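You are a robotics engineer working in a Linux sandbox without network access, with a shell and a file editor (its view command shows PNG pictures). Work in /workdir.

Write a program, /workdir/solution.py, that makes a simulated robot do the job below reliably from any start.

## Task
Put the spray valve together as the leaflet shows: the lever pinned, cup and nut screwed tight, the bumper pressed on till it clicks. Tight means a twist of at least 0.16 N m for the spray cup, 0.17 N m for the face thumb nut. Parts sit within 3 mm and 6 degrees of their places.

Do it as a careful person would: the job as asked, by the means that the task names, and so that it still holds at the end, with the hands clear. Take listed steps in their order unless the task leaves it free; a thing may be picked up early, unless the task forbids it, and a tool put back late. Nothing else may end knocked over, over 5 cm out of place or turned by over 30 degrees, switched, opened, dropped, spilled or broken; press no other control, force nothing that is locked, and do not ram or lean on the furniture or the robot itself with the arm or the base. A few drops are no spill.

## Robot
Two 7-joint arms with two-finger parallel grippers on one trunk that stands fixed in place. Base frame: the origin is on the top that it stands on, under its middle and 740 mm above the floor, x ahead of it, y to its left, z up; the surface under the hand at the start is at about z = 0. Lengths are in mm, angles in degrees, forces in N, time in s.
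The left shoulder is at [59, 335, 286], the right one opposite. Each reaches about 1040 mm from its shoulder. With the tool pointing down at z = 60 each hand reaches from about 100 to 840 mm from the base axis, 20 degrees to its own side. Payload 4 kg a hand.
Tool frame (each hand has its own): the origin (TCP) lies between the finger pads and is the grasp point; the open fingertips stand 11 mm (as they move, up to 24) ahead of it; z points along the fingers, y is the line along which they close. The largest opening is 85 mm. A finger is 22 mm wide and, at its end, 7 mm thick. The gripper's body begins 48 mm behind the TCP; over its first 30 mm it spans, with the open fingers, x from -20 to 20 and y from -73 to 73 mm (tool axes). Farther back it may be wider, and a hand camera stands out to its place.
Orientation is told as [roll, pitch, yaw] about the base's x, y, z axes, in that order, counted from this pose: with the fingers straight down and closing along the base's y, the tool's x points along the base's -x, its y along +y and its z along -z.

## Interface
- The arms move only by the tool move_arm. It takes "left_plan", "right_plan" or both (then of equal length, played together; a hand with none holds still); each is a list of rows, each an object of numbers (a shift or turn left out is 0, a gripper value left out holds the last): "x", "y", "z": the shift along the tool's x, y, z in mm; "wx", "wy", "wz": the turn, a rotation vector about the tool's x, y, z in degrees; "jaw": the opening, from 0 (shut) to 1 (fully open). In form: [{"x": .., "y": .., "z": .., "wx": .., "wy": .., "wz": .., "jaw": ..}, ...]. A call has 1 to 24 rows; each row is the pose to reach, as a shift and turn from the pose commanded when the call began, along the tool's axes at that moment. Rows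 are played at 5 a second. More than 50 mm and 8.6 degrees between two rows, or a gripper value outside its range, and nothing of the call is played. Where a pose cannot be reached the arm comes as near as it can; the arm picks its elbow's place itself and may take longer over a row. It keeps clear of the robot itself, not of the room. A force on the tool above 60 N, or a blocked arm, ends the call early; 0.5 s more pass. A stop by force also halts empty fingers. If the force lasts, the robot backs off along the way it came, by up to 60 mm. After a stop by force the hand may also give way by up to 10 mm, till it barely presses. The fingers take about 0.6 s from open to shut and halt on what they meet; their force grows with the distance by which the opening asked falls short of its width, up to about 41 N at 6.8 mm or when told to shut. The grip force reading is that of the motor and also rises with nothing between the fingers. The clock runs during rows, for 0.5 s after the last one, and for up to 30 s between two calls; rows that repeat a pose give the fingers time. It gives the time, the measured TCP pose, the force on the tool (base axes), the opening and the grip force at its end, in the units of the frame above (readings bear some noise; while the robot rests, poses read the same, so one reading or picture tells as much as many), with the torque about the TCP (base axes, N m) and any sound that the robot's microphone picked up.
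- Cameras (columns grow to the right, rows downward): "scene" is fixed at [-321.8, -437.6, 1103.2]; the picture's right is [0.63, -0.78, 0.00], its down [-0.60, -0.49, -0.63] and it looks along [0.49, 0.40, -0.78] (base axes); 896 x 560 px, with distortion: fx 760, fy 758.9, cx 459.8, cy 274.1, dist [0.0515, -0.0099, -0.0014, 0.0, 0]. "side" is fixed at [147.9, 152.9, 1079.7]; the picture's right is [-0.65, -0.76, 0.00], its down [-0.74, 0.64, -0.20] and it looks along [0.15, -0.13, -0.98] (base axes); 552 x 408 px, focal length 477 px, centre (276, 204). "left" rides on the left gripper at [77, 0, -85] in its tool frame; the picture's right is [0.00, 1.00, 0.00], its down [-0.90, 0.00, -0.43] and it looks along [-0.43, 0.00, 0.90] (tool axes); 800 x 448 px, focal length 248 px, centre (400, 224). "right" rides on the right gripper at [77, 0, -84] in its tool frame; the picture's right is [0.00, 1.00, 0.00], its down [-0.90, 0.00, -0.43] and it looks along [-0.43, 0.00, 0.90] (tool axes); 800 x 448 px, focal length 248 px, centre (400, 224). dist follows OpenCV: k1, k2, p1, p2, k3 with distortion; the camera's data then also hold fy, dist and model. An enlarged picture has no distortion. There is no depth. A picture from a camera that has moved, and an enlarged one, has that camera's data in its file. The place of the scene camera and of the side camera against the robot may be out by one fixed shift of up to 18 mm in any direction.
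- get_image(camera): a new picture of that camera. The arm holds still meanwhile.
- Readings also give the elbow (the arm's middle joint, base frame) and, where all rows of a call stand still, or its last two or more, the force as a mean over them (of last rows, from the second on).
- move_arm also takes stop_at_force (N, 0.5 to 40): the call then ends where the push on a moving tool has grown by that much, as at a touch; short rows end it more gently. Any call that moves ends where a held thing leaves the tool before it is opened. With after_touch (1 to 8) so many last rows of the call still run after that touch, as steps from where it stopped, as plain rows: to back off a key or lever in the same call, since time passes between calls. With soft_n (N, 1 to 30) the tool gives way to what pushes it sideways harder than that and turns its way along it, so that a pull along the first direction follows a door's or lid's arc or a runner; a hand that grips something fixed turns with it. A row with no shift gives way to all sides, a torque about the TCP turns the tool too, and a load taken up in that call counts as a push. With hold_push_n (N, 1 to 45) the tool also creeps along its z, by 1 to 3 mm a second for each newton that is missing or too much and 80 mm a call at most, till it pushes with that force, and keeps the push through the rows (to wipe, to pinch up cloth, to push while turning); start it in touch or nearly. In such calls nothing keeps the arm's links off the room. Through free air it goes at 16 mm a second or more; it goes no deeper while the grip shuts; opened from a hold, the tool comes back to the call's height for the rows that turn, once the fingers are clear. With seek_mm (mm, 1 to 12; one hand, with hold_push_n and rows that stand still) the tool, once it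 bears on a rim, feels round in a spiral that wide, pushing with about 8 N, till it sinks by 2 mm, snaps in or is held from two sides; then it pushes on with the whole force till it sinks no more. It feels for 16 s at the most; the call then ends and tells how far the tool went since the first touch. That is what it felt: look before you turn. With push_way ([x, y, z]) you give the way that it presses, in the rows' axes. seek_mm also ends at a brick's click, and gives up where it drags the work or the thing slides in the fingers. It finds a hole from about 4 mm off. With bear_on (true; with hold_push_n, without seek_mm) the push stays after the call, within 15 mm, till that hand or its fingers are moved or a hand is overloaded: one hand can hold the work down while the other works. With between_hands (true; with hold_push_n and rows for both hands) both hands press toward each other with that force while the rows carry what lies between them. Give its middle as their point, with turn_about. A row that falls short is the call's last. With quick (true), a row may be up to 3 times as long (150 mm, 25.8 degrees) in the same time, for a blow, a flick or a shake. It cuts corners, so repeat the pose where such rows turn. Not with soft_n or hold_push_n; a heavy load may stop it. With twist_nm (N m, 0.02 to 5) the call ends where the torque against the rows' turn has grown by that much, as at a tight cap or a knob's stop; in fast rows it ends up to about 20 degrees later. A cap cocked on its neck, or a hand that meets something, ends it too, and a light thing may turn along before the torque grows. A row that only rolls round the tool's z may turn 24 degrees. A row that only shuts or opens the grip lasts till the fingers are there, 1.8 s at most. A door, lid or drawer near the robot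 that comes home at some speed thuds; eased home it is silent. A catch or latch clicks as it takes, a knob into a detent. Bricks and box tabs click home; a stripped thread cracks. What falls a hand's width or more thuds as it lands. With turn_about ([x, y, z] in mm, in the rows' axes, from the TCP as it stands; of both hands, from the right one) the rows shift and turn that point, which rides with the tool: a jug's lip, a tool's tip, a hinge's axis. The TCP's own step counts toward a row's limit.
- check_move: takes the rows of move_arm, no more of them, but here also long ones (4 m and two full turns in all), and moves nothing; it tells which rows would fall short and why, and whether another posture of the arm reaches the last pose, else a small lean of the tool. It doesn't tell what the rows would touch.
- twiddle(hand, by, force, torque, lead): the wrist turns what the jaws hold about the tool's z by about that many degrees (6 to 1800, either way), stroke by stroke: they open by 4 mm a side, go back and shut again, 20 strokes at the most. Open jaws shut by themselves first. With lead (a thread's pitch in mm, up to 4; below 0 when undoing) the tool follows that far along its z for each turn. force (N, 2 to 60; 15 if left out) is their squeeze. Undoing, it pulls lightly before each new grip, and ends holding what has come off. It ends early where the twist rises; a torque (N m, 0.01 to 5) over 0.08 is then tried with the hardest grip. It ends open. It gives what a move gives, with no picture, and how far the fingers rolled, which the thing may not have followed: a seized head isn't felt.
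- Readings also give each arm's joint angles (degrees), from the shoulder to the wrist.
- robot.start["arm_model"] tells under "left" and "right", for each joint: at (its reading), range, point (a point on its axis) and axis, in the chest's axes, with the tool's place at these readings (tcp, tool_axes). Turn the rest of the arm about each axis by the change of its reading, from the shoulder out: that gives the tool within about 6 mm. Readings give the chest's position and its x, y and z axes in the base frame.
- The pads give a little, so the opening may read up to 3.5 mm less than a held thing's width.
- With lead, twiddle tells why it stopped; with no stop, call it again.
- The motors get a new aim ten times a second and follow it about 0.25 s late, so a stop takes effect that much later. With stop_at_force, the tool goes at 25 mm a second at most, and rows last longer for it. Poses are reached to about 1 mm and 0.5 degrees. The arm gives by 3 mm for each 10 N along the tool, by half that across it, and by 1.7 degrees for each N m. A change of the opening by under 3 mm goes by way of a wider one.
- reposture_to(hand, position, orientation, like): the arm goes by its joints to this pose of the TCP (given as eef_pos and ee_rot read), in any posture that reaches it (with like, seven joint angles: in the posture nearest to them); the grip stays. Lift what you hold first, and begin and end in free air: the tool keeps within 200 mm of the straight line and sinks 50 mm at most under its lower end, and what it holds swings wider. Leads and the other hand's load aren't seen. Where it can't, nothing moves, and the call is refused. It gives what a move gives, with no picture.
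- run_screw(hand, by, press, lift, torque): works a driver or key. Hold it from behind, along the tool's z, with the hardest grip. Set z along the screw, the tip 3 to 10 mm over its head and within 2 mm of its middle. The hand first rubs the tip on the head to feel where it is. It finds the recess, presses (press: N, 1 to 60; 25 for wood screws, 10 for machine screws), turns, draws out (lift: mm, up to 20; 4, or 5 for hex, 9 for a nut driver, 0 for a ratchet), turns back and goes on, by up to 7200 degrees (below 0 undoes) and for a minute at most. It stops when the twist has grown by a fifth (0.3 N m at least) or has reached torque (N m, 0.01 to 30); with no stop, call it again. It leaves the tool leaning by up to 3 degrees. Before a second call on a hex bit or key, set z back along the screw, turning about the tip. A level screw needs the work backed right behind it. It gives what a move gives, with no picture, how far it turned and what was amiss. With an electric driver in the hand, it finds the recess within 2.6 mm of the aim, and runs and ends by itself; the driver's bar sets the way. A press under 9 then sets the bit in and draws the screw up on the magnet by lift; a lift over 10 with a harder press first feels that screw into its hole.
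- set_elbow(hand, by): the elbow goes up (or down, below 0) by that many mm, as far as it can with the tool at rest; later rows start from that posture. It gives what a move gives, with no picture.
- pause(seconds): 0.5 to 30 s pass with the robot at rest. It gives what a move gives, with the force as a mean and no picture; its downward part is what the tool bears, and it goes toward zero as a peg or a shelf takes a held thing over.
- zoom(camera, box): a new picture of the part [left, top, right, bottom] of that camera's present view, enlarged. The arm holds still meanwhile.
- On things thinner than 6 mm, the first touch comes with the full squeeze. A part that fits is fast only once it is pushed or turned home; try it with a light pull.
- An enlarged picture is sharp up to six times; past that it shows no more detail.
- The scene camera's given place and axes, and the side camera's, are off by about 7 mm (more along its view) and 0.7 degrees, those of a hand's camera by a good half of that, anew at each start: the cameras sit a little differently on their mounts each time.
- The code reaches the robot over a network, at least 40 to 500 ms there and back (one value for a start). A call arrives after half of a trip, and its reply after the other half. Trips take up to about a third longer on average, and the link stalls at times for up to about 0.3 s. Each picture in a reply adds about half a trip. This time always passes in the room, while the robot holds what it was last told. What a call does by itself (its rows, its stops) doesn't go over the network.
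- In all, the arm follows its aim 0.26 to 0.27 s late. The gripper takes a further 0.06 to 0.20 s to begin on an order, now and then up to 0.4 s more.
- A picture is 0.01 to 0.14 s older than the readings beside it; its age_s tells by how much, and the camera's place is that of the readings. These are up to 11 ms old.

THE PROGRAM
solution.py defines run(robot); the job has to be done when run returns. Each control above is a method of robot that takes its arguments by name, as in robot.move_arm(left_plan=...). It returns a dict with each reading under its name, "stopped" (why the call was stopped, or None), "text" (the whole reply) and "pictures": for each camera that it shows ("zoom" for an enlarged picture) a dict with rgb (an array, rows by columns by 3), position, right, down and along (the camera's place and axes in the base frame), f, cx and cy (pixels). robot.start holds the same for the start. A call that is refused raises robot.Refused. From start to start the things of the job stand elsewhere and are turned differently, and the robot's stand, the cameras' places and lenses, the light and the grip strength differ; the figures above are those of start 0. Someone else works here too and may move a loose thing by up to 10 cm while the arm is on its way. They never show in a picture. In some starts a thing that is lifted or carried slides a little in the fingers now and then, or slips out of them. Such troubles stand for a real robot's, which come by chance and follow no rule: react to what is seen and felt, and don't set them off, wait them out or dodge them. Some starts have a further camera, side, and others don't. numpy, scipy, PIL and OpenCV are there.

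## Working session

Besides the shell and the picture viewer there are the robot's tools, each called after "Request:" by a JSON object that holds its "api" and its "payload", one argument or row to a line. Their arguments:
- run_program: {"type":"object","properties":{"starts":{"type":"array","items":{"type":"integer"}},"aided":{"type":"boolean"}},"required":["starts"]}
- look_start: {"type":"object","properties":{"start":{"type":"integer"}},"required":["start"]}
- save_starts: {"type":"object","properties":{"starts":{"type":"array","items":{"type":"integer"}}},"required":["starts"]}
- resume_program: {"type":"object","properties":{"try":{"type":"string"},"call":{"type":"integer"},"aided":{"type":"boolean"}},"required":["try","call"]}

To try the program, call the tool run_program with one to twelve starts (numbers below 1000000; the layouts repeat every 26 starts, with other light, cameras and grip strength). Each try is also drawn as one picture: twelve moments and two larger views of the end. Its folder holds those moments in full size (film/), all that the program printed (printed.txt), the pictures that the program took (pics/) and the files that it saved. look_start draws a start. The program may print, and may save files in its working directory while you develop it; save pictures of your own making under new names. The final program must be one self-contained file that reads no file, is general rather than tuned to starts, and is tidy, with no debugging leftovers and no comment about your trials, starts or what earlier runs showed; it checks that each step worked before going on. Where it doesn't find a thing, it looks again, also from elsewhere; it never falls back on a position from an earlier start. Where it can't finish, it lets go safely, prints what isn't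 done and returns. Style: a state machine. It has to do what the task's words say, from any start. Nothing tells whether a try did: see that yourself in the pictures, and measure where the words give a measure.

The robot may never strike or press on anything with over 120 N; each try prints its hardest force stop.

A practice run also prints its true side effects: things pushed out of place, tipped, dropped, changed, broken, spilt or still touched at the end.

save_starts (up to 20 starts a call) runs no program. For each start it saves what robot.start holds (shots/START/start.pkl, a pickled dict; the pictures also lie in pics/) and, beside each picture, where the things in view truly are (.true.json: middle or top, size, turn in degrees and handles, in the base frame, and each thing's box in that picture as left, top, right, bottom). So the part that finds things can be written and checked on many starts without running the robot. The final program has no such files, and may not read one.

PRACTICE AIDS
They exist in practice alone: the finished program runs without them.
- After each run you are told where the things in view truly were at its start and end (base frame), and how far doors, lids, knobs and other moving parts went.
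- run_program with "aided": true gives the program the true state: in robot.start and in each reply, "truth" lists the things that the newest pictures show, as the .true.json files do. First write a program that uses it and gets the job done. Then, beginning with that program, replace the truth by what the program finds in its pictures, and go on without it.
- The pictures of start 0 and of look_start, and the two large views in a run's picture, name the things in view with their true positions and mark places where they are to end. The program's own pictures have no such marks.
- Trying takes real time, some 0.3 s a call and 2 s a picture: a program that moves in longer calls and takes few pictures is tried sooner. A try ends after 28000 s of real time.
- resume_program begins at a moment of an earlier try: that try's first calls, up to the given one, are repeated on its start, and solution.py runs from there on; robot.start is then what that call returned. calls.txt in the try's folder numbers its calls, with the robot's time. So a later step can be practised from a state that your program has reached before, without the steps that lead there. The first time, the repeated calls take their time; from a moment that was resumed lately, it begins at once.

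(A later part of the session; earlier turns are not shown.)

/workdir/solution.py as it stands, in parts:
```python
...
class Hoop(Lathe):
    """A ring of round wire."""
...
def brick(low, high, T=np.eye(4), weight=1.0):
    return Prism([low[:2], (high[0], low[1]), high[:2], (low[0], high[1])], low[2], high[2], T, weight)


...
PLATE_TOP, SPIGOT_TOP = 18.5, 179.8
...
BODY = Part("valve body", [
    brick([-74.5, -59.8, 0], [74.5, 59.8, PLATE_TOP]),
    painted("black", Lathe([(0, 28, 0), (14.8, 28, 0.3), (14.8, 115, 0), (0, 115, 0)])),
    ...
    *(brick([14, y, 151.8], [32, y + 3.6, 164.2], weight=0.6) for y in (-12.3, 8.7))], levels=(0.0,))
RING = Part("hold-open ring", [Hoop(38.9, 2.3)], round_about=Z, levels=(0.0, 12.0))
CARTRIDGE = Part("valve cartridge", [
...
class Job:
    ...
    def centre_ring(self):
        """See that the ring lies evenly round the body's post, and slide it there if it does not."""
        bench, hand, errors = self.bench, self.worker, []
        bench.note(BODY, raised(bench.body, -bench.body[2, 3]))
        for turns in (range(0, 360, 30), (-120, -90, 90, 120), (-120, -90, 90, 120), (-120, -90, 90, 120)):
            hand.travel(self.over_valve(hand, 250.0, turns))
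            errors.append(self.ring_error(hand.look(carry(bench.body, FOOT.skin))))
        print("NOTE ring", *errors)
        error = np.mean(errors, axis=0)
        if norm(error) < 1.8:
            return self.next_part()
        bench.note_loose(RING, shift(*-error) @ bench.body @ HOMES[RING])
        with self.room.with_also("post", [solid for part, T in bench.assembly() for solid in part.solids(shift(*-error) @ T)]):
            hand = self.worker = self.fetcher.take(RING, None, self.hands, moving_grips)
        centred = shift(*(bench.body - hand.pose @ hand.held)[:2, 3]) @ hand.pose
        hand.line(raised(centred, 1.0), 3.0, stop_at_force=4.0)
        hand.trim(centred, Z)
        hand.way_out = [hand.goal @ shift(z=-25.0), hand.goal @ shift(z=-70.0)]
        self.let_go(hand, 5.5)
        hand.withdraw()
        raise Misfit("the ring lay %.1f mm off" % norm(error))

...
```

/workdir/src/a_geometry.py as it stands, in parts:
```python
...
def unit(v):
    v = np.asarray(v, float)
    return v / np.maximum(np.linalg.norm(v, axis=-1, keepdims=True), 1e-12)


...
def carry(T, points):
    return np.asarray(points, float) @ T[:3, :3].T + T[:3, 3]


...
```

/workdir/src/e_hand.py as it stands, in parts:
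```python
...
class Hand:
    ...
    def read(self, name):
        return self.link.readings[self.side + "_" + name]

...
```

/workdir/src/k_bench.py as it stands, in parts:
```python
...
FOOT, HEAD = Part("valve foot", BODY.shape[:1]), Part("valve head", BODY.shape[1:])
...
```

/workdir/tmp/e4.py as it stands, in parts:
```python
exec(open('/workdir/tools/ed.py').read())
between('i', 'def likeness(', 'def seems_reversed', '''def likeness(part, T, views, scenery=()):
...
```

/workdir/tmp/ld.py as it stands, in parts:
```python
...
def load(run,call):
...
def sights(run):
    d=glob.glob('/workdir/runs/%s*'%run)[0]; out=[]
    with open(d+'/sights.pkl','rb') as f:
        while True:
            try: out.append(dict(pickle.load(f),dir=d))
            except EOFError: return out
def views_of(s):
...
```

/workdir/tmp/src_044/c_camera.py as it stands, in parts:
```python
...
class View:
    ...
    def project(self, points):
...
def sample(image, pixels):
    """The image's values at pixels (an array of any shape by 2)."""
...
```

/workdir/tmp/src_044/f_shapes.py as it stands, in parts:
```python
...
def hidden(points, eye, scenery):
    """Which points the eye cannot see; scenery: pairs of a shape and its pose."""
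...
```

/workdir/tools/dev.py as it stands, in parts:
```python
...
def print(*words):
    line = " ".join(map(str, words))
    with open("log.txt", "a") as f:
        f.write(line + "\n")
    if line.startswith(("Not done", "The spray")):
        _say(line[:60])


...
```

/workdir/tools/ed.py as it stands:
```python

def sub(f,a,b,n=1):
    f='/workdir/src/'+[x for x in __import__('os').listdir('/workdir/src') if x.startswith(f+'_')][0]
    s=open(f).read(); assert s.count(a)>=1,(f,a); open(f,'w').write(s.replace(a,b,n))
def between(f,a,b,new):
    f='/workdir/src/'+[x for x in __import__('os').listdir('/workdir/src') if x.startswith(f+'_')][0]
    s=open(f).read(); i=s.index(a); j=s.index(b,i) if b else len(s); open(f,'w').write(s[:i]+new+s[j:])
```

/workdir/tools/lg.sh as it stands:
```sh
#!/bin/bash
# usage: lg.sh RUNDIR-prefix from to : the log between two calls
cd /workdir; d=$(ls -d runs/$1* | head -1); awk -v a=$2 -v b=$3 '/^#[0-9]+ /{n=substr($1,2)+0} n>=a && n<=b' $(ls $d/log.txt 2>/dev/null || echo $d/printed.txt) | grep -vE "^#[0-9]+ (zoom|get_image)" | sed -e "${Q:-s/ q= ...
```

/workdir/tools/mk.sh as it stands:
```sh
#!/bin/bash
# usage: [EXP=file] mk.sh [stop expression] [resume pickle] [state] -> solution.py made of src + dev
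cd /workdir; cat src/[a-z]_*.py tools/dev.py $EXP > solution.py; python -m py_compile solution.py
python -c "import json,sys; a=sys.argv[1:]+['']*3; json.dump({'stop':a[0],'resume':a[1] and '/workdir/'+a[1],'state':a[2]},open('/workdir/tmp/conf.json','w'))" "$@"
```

View /workdir/tmp/m.png

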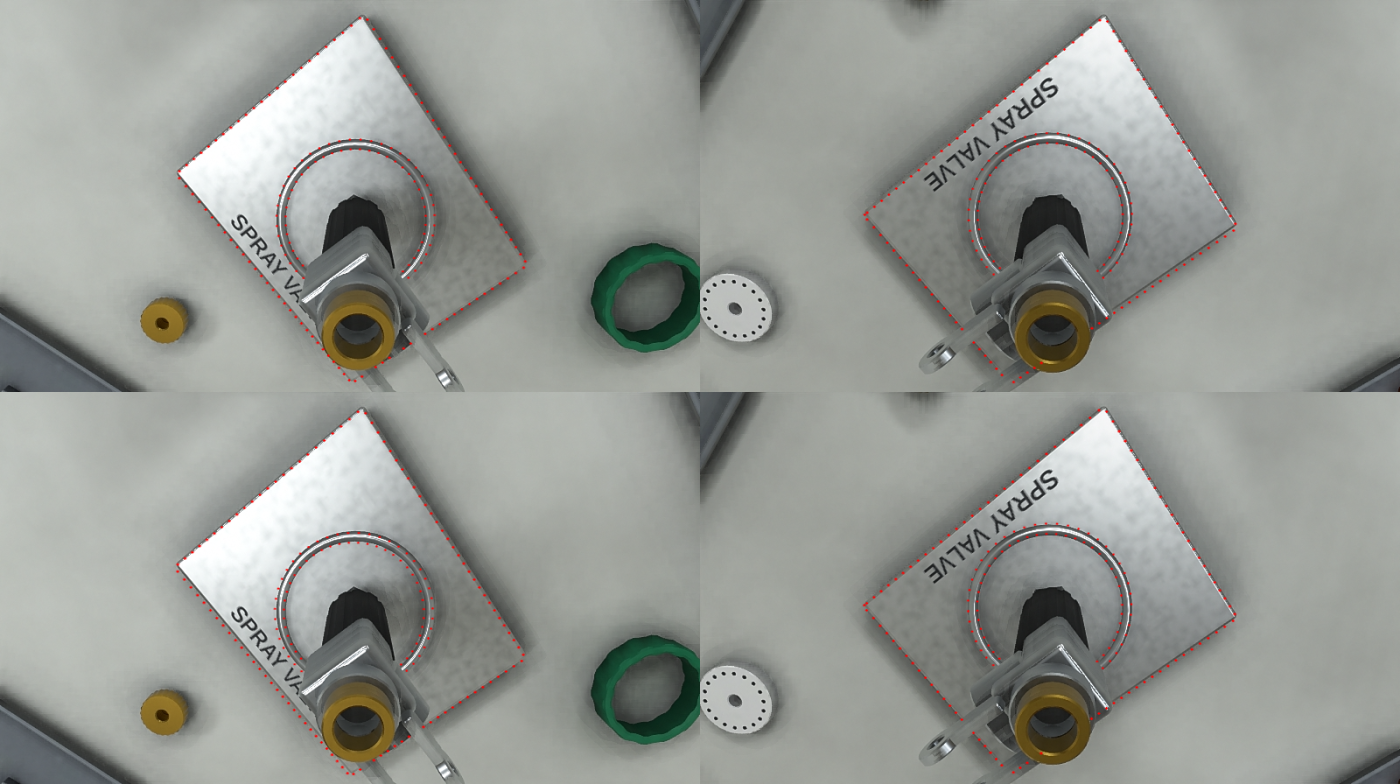

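```bash
cd /workdir/tmp; cat > q7.py <<'EOF'
exec(open('ld.py').read())
S=sights('046_start6'); jobs=[]
for b in S[:4:2]:
    v=views_of(b)[0]
    # profiles across the four edges of the top face
    rows=[]
    T=b['pose']
    for a,c,n in (((-60,-59.8),(60,-59.8),(0,-1)),((-60,59.8),(60,59.8),(0,1)),((-74.5,-45),(-74.5,45),(-1,0)),((74.5,-45),(74.5,45),(1,0))):
        pts=np.linspace([*a,18.5],[*c,18.5],60); n=np.array([*n,0.]); offs=np.arange(-6,8.01,0.5)
        ok=~hidden(carry(T,pts),v.eye,[(HEAD.shape,T)])
        P=carry(T,(pts[ok][None]+offs[:,None,None]*n).reshape(-1,3))
        prof=np.median(sample(v.rgb.mean(2).astype(np.float32),v.project(P)).reshape(len(offs),-1),1)
        print(v.number,n[:2],'faces cam %.2f'%(unit(v.eye-carry(T,pts.mean(0)))@T[:3,:3]@n),' '.join('%3d'%x for x in prof))
print(' '*34,' '.join('%3.0f'%x if x==int(x) else '   ' for x in offs))
EOF
python q7.py; python - <<'EOF'
import json,glob
d=json.load(open(glob.glob('/workdir/shots/9/pics/*scene.true.json')[0]))
print([t for t in d['things'] if 'body' in t['name'] or 'ring' in t['name']])
EOF
```

```text
77 [ 0. -1.] faces cam -0.29 149 165 168 168 166 167 166 165 170 159 103 100 129 137 138 139 140 140 141 142 144 146 147 148 150 150 151 153 155
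77 [0. 1.] faces cam -0.05 141 141 141 141 141 142 142 141 143 122 103 106  95  77  78  81  84  90  94  97 100 104 106 111 118 121 123 127 130
77 [-1.  0.] faces cam -0.04 253 253 253 253 254 254 254 254 254 253 254 238 165 118 122 136 136 136 136 137 138 138 139 140 141 141 143 145 146
77 [1. 0.] faces cam -0.37 128 129 129 127 128 127 128 129 128 121 125 109  88  94  97  98 102 106 109 111 112 115 116 118 120 123 127 128 130
79 [ 0. -1.] faces cam -0.00 135 137 136 153 155 153 154 155 154 154 156 169 131 108 100 104 103 107 109 112 114 115 117 119 121 122 123 127 129
79 [0. 1.] faces cam -0.33 125 124 124 123 123 123 122  93  81 101 112 113 114 115 120 123 126 128 131 133 135 137 139 142 144 145 146 148 149
79 [-1.  0.] faces cam -0.09 192 192 191 190 189 190 190 190 189 190 190 220 129 107 109 125 123 124 125 127 127 128 129 130 131 134 134 135 136
79 [1. 0.] faces cam -0.33 119 119 120 120 119 118 118 119 114 114 115  89  86  92  92  93  95  97  99 102 105 107 109 110 111 112 116 119 121
                                    -6      -5      -4      -3      -2      -1       0       1       2       3       4       5       6       7       8
[{'name': 'spray valve body', 'centre': [282.0, 35.0, 90.0], 'size': [150.0, 120.0, 180.0], 'yaw': -48.0, 'tilt': 0, 'foot_top_z': [0.0, 180.0], 'box': [512, 208, 626, 353]}, {'name': 'hold-open ring', 'centre': [420.0, 365.0, 15.0], 'size': [84.0, 84.0, 5.0], 'yaw': -90.0, 'tilt': 0, 'foot_top_z': [12.0, 17.0], 'box': [343, 410, 410, 466]}]
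```

```bash
cd /workdir; python - <<'EOF'
exec(open('/workdir/tools/ed.py').read())
sub('h','brick([-74.5, -59.8, 0], [74.5, 59.8, PLATE_TOP])','brick([-74.1, -59.3, 0], [74.1, 59.3, PLATE_TOP])')
sub('h','Hoop(38.9, 2.3)','Hoop(38.9, 2.5)')
sub('n','(range(0, 360, 30), (-120, -90, 90, 120), (-120, -90, 90, 120), (-120, -90, 90, 120))','(range(0, 360, 30), (-150, 180, 150))')
EOF
tools/mk.sh "state=='insert_cartridge' or job.troubles[RING]>4" runs/045_start6/state_74.pkl
sed -i 's/if norm(error) < 1.8:/if norm(error) < 1.8 and self.troubles[RING]:/; s/centred = shift(\*(bench.body - hand.pose @ hand.held)\[:2, 3\]) @ hand.pose/centred = shift(*(bench.body - hand.pose @ hand.held)[:2, 3] + np.array([9, -7]) * (self.troubles[RING] == 0)) @ hand.pose/' solution.py; grep -c "9, -7" solution.py
```

```text
1
```

Request:
{"api": "resume_program", "payload": {
  "try": "045_start6",
  "call": 74,
  "aided": true
}}

```text
start 6: the program ran to its end; ended at 357 s after 73 calls; force stops 0; side effects: none; picture: runs/047_start6/film.png
truly, at the start (base frame, mm): spray valve body middle [249.0, 106.0, 90.0], turned -146.0 degrees; hold-open ring middle [358.0, 453.0, 15.0], turned -91.0 degrees; valve cartridge middle [235.0, 337.0, 19.0], turned -1.0 degrees; squeeze lever middle [286.0, -172.0, 20.0], turned -77.0 degrees; pivot pin middle [244.0, 445.0, 18.0], turned -91.0 degrees; mesh strainer middle [531.0, 400.0, 7.0], turned 152.0 degrees; flow restrictor middle [174.0, 292.0, 9.0], turned -109.0 degrees; face gasket middle [333.0, -274.0, 15.0], turned -77.0 degrees; spray face middle [451.0, 14.0, 6.0], turned 62.0 degrees; spray cup middle [195.0, -270.0, 27.0], turned -128.0 degrees; face thumb nut middle [261.0, -45.0, 8.0], turned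 6.0 degrees; rubber bumper middle [418.0, 183.0, 11.0], turned -43.0 degrees; spray valve leaflet middle [625.0, 110.0, 133.0], turned -90.0 degrees; grey parts tray middle [330.0, -218.0, 7.0], turned -77.0 degrees; grey parts tray middle [327.0, 393.0, 9.0], turned -91.0 degrees
truly, at the end (base frame, mm): spray valve body middle [280.0, 79.0, 90.0], turned 0.0 degrees; hold-open ring middle [280.0, 78.0, 22.0], turned 58.0 degrees; valve cartridge middle [235.0, 337.0, 19.0], turned -1.0 degrees; squeeze lever middle [286.0, -172.0, 20.0], turned -77.0 degrees; pivot pin middle [244.0, 445.0, 18.0], turned -91.0 degrees; mesh strainer middle [531.0, 400.0, 7.0], turned 152.0 degrees; flow restrictor middle [174.0, 292.0, 9.0], turned -109.0 degrees; face gasket middle [333.0, -274.0, 15.0], turned -77.0 degrees; spray face middle [451.0, 14.0, 6.0], turned 62.0 degrees; spray cup middle [195.0, -270.0, 27.0], turned -128.0 degrees; face thumb nut middle [261.0, -45.0, 8.0], turned 6.0 degrees; rubber bumper middle [418.0, 183.0, 11.0], turned -43.0 degrees; spray valve leaflet middle [625.0, 110.0, 133.0], turned -90.0 degrees; grey parts tray middle [330.0, -218.0, 7.0], turned -77.0 degrees; grey parts tray middle [327.0, 393.0, 9.0], turned -91.0 degrees
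Not done: hold-open ring, valve cartridge, pivot pin, squeez
```

```bash
cd /workdir; W=170 tools/lg.sh 047_start6 0 999
```

```text
STATE centre_ring hold-open ring call=74 t=193 real=0 
#75 rp l  p=[280.7,78.4,314.8] r=[0,0,-37] F=[-0.1,0.1,0.5] w=12.0 t=196
#76 rp l  p=[280.7,78.6,274.5] r=[0,0,-37] F=[-0.1,-0.4,0.9] w=12.0 t=197
  SEE body [77] sp=[4,4,0,0,0,2] sup=0.71 merit=0.71 moved=[0,0.2,0]/[0,0,0.1] err=[0.4,-0.1,0] tilt=0 dyaw=-0.5
  SEE ring [77] sp=[20,20,0,0,0,0] sup=0.81 merit=0.81 moved=[-0.1,-1.2,0]/[0,0,0] err=[-0.7,-0.6,-0.5] tilt=0
#78 rp l  p=[281.0,78.8,274.1] r=[0,0,113] F=[-0.3,-0.2,0.4] w=12.0 t=206
  SEE body [79] sp=[4,4,0,0,0,2] sup=0.77 merit=0.77 moved=[-0.1,0.5,0]/[0,0,0.2] err=[0.3,0.1,0] tilt=0 dyaw=-0.4
  SEE ring [79] sp=[20,20,0,0,0,0] sup=0.82 merit=0.82 moved=[-0.4,-1.1,0]/[0,0,0] err=[-1.0,-0.4,-0.5] tilt=0
NOTE ring [ 0.07  1.42 -0.  ] [ 0.35  1.52 -0.  ]
  PLAN hold-open ring right cost=121 cam=159 open=14 tcp=[279.2,36.0,40.6]
#80 rp l  p=[360.2,490.7,376.2] r=[0,0,-180] F=[-0.9,-0.7,0.8] w=12.0 t=214
#81 rp r  p=[339.9,13.0,105.2] r=[0,55,-21] F=[0.5,-0.4,-0.5] w=54.8 t=219
#82 mv r1  p=[339.9,12.9,105.1] r=[0,55,-21] F=[-0.1,-1.6,0.4] w=15.0 t=220
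#84 rp r  p=[279.3,35.0,70.2] r=[0,55,-21] F=[-0.9,0.3,0.3] w=15.0 t=222
  SEE ring [83, 85] sp=[6,6,4,0,0,0] sup=0.65 merit=0.65 moved=[-0.2,1.7,-1.7]/[0,0,0] err=[-1.0,0.9,-2.2] tilt=0
  SEE ring [83, 85] sp=[2,2,0,0,0,0] sup=0.66 merit=0.66 moved=[0.2,-0.2,0]/[0,0,0] err=[-0.8,0.7,-1.0] tilt=0
  PLAN hold-open ring right cost=160 cam=119 open=14 tcp=[322.5,82.7,39.9]
#86 rp r  p=[371.9,-5.0,112.4] r=[0,65,-60] F=[-0.4,-1.2,-1.0] w=15.0 t=229
#87 rp r  p=[322.7,82.0,65.8] r=[0,65,-60] F=[0.5,-0.4,0] w=15.0 t=231
#88 mv r4 sf4.0 p=[323.1,81.9,47.6] r=[0,65,-60] F=[-0.2,0.3,-0.1] w=15.0 t=232
#89 mv r8 sf3.0 p=[323.3,81.3,39.1] r=[0,65,-60] F=[0.1,-0.3,0.1] w=15.0 t=235 STOP: row 8 force
  SEE ring [90] sp=[2,2,0,0,0,0] sup=0.48 merit=0.48 moved=[-0.1,-0.1,0]/[0,0,0] err=[-1.0,0.6,-1.0] tilt=0
#91 mv r1  p=[323.3,81.2,39.2] r=[0,65,-60] F=[0.4,-0.4,0.1] w=4.2 t=236
#92 mv r4 sf4.0 p=[331.9,74.5,40.3] r=[0,65,-60] F=[-0.5,-0.1,-0.5] w=4.2 t=238
#93 mv r1  p=[332.9,73.9,40.3] r=[0,65,-60] F=[-0.3,0.4,-0.2] w=4.2 t=238
#94 mv r1  p=[333.2,75.0,40.2] r=[0,65,-60] F=[0.5,0,0.7] w=4.2 t=239
#95 mv r1  p=[332.2,74.6,40.2] r=[0,65,-60] F=[0.1,0.2,-0.1] w=4.2 t=240
#96 mv r2  p=[332.5,74.6,40.8] r=[0,65,-60] F=[-0.5,0,0.7] w=11.7 t=241
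#97 mv r2 sf8.0 p=[343.9,54.5,51.3] r=[0,65,-60] F=[0.5,0.3,0.8] w=11.7 t=243
#98 mv r3 sf8.0 p=[363.2,18.9,69.9] r=[0,65,-60] F=[0.2,0.6,0] w=11.7 t=245
In centre_ring: the ring lay 1.5 mm off
STATE centre_ring hold-open ring call=98 t=245 real=48 ring[13,-13,22]/0
#99 rp r  p=[403.1,-52.7,328.3] r=[0,65,-60] F=[-1.1,0.6,0.2] w=11.7 t=249
#100 rp r  p=[280.9,77.9,275.0] r=[0,0,-1] F=[-0.1,0,-0.5] w=11.7 t=252
  SEE body [101] sp=[4,4,0,0,0,2] sup=0.53 merit=0.53 moved=[0.2,-0.1,0]/[0,0,0.4] err=[0.6,-0.4,0] tilt=0 dyaw=-0.2
  SEE ring [101] sp=[20,20,0,0,0,0] sup=0.50 merit=0.50 moved=[12.5,-12.5,0]/[0,0,0] err=[-0.1,0.1,-0.5] tilt=0
#102 rp r  p=[280.9,78.0,274.8] r=[0,0,-150] F=[-0.8,0.5,-0.9] w=11.7 t=261
  SEE body [103] sp=[4,4,0,0,0,2] sup=0.62 merit=0.60 moved=[-0.6,-0.9,0]/[0,0,0.1] err=[-0.3,-1.2,0] tilt=0 dyaw=-0.5
  SEE ring [103] sp=[20,20,0,0,0,0] sup=0.66 merit=0.66 moved=[11.1,-13.2,0]/[0,0,0] err=[-1.5,-0.5,-0.5] tilt=0
NOTE ring [-12.26  12.41  -0.  ] [-11.71  12.31  -0.  ]
  PLAN hold-open ring left cost=121 cam=-111 open=14 tcp=[334.9,68.9,37.9]
#104 rp r  p=[360.4,-490.9,376.2] r=[0,0,180] F=[0.8,-0.7,-0.2] w=11.7 t=269
#105 rp l  p=[358.1,130.3,101.7] r=[0,65,69] F=[-0.1,-0.6,0.8] w=12.0 t=274
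#106 mv l1  p=[358.1,130.3,101.6] r=[0,65,69] F=[-0.1,-0.8,0] w=13.9 t=275
#108 rp l  p=[335.5,68.7,65.9] r=[0,65,69] F=[0.8,-0.4,0.2] w=13.9 t=276
  SEE ring [107, 109] sp=[6,6,4,0,0,0] sup=0.65 merit=0.65 moved=[0.3,-0.7,0.3]/[0,0,0] err=[-0.3,-0.4,-0.2] tilt=0
  SEE ring [107, 109] sp=[2,2,0,0,0,0] sup=0.56 merit=0.56 moved=[0.3,0.4,0]/[0,0,0] err=[0,0,-1.0] tilt=0
  PLAN hold-open ring left cost=142 cam=-111 open=14 tcp=[335.5,68.6,39.9]
#110 mv l4 sf4.0 p=[335.5,69.0,47.6] r=[0,65,69] F=[0.1,0.2,0.1] w=13.9 t=283
#111 mv l8 sf3.0 p=[335.5,69.1,39.2] r=[0,65,69] F=[0.4,0.5,1.0] w=13.9 t=285 STOP: row 8 force
  SEE ring [112] sp=[2,2,0,0,0,0] sup=0.45 merit=0.45 moved=[-0.3,-0.3,0]/[0,0,0] err=[-0.2,-0.3,-1.0] tilt=0
#113 mv l1  p=[335.4,69.1,39.4] r=[0,65,69] F=[0.1,-0.1,1.0] w=4.4 t=286
#114 mv l6 sf4.0 p=[324.0,80.8,39.7] r=[0,65,69] F=[-0.1,0.2,0.4] w=4.4 t=288
#115 mv l1  p=[323.3,81.0,40.6] r=[0,65,69] F=[0.4,0.7,0.2] w=4.4 t=289
#116 mv l1  p=[323.5,82.1,40.4] r=[0,65,69] F=[0.7,0.1,-0.4] w=4.4 t=290
#117 mv l1  p=[323.3,81.0,40.3] r=[0,65,69] F=[0,-0.4,0.3] w=4.4 t=290
#118 mv l2  p=[323.3,81.0,40.2] r=[0,65,69] F=[0.8,-1.3,-0.5] w=11.9 t=292
#119 mv l2 sf8.0 p=[331.2,102.9,50.9] r=[0,65,69] F=[-0.4,0.6,-0.5] w=11.9 t=293
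#120 mv l3 sf8.0 p=[345.2,141.2,70.7] r=[0,65,69] F=[-0.2,-0.3,0.3] w=11.9 t=296
In centre_ring: the ring lay 17.2 mm off
STATE centre_ring hold-open ring call=120 t=296 real=91 ring[2,3,22]/0
#121 rp l  p=[358.0,175.1,218.1] r=[0,65,69] F=[-0.4,0.8,0] w=11.9 t=298
#122 rp l  p=[281.2,77.9,274.4] r=[0,0,-51] F=[0.7,0.3,-0.8] w=11.9 t=300
  SEE body [123] sp=[4,4,0,0,0,2] sup=0.71 merit=0.71 moved=[0,0.1,0]/[0,0,0.1] err=[0.4,-0.3,0] tilt=0 dyaw=-0.5
  SEE ring [123] sp=[20,20,0,0,0,0] sup=0.81 merit=0.81 moved=[1.4,2.4,0]/[0,0,0] err=[-0.2,-1.0,-0.5] tilt=0
#124 rp l  p=[280.7,78.2,274.2] r=[0,0,99] F=[0.1,-0.2,-0.9] w=11.9 t=309
  SEE body [125] sp=[4,4,0,0,0,2] sup=0.79 merit=0.79 moved=[0.1,0.7,0]/[0,0,0.2] err=[0.5,0.3,0] tilt=0 dyaw=-0.3
  SEE ring [125] sp=[20,20,0,0,0,0] sup=0.82 merit=0.82 moved=[1.3,2.8,0]/[0,0,0] err=[-0.3,-0.5,-0.5] tilt=0
NOTE ring [-1.35 -2.32 -0.  ] [-1.18 -2.18 -0.  ]
  PLAN hold-open ring left cost=124 cam=-161 open=14 tcp=[281.5,122.1,40.6]
#126 rp l  p=[342.5,144.2,300.0] r=[0,55,20] F=[-0.2,1.0,0] w=11.9 t=320
#127 rp l  p=[342.7,143.7,105.1] r=[0,55,20] F=[1.0,0.1,0.8] w=11.9 t=322
#128 mv l1  p=[342.8,143.7,105.1] r=[0,55,20] F=[0.3,0.2,0.6] w=13.9 t=323
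#130 rp l  p=[281.4,121.7,70.3] r=[0,55,19] F=[0.4,0.1,0.2] w=13.9 t=325
  SEE ring [129, 131] sp=[6,6,4,0,0,0] sup=0.78 merit=0.78 moved=[0.5,0.7,0.1]/[0,0,0] err=[0.1,-0.4,-0.4] tilt=0
  SEE ring [129, 131] sp=[2,2,0,0,0,0] sup=0.74 merit=0.74 moved=[-0.2,-0.1,0]/[0,0,0] err=[0,-0.5,-1.0] tilt=0
  PLAN hold-open ring left cost=144 cam=-161 open=14 tcp=[281.8,122.7,42.6]
#132 mv l4 sf4.0 p=[282.2,122.3,50.1] r=[0,55,19] F=[-0.7,-0.1,-0.3] w=13.9 t=331
#133 mv l8 sf3.0 p=[282.5,122.4,42.0] r=[0,55,19] F=[0.1,-0.2,1.8] w=13.9 t=333 STOP: row 8 force
  SEE ring [134] sp=[2,2,0,0,0,0] sup=0.52 merit=0.52 moved=[0,0.1,0]/[0,0,0] err=[0,-0.4,-1.0] tilt=0
#135 mv l1  p=[282.6,122.5,42.0] r=[0,55,19] F=[0.2,0.3,1.1] w=5.2 t=335
#136 mv l2 sf4.0 p=[280.2,120.7,43.0] r=[0,55,19] F=[0.4,0.8,-0.4] w=5.2 t=336
#137 mv l1  p=[280.9,119.6,42.7] r=[0,55,19] F=[-0.4,-0.3,0.5] w=5.2 t=336
#138 mv l1  p=[281.6,120.4,42.6] r=[0,55,19] F=[-0.7,0.6,0.1] w=5.2 t=337
#139 mv l1  p=[280.0,119.7,42.2] r=[0,55,19] F=[0.3,0.5,0.7] w=5.2 t=338
#140 mv l2  p=[280.0,119.7,42.3] r=[0,55,19] F=[0,0.1,0.6] w=12.1 t=339
#141 mv l2 sf8.0 p=[300.1,126.6,57.9] r=[0,55,19] F=[-0.1,0.2,0.1] w=12.1 t=341
#142 mv l3 sf8.0 p=[334.6,138.7,83.7] r=[0,55,19] F=[0.9,1.0,-0.1] w=12.1 t=343
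In centre_ring: the ring lay 2.6 mm off
STATE centre_ring hold-open ring call=142 t=343 real=131 ring[0,-1,22]/0
#143 rp l  p=[365.6,149.8,237.4] r=[0,55,20] F=[-0.5,-0.7,0.3] w=12.1 t=346
#144 rp l  p=[280.7,78.5,274.7] r=[0,0,-41] F=[1.0,0.6,0] w=12.1 t=348
  SEE body [145] sp=[4,4,0,0,0,2] sup=0.68 merit=0.68 moved=[0.1,0.2,0]/[0,0,0.2] err=[0.5,-0.1,0] tilt=0 dyaw=-0.4
  SEE ring [145] sp=[20,20,0,0,0,0] sup=0.81 merit=0.81 moved=[-0.4,-0.7,0]/[0,0,0] err=[0,-0.1,-0.5] tilt=0
#146 rp l  p=[280.2,78.0,274.7] r=[0,0,109] F=[-0.2,0,-0.5] w=12.1 t=356
  SEE body [147] sp=[4,4,0,0,0,2] sup=0.79 merit=0.79 moved=[0.1,0.9,0]/[0,0,0.2] err=[0.4,0.5,0] tilt=0 dyaw=-0.4
  SEE ring [147] sp=[20,20,0,0,0,0] sup=0.82 merit=0.82 moved=[-0.6,-0.2,0]/[0,0,0] err=[-0.2,0.5,-0.5] tilt=0
NOTE ring [ 0.43  0.96 -0.  ] [ 0.68  1.04 -0.  ]
STATE insert_cartridge valve cartridge call=147 t=356 real=142 ring[0,-1,22]/0
Not done: hold-open ring, valve cartridge, pivot pin, squeeze lever, mesh strainer, flow restrictor, spray cup, face gasket, spray face, face thumb nut, rubber bumper
```

```bash
cd /workdir; cat tools/mk.sh; wc -l src/*.py; tools/mk.sh; python -m py_compile solution.py && echo ok; python tools/lint.py
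```

```text
#!/bin/bash
# usage: [EXP=file] mk.sh [stop expression] [resume pickle] [state] -> solution.py made of src + dev
cd /workdir; cat src/[a-z]_*.py tools/dev.py $EXP > solution.py; python -m py_compile solution.py
python -c "import json,sys; a=sys.argv[1:]+['']*3; json.dump({'stop':a[0],'resume':a[1] and '/workdir/'+a[1],'state':a[2]},open('/workdir/tmp/conf.json','w'))" "$@"
   127 src/a_geometry.py
    78 src/b_kinematics.py
    92 src/c_camera.py
   111 src/d_room.py
   380 src/e_hand.py
   155 src/f_shapes.py
   183 src/g_fitting.py
   100 src/h_parts.py
   192 src/i_finding.py
   118 src/j_grips.py
   220 src/k_bench.py
   123 src/l_fetching.py
    66 src/m_places.py
   514 src/n_job.py
  2459 total
ok
undefined set()
unused defs []
unused names [] unused attrs {'spread', 'shares'} unused imports set()
unknown attrs set()
unused local edges {'eye'}
unused local edges {'eye'}
long lines [2082]
```

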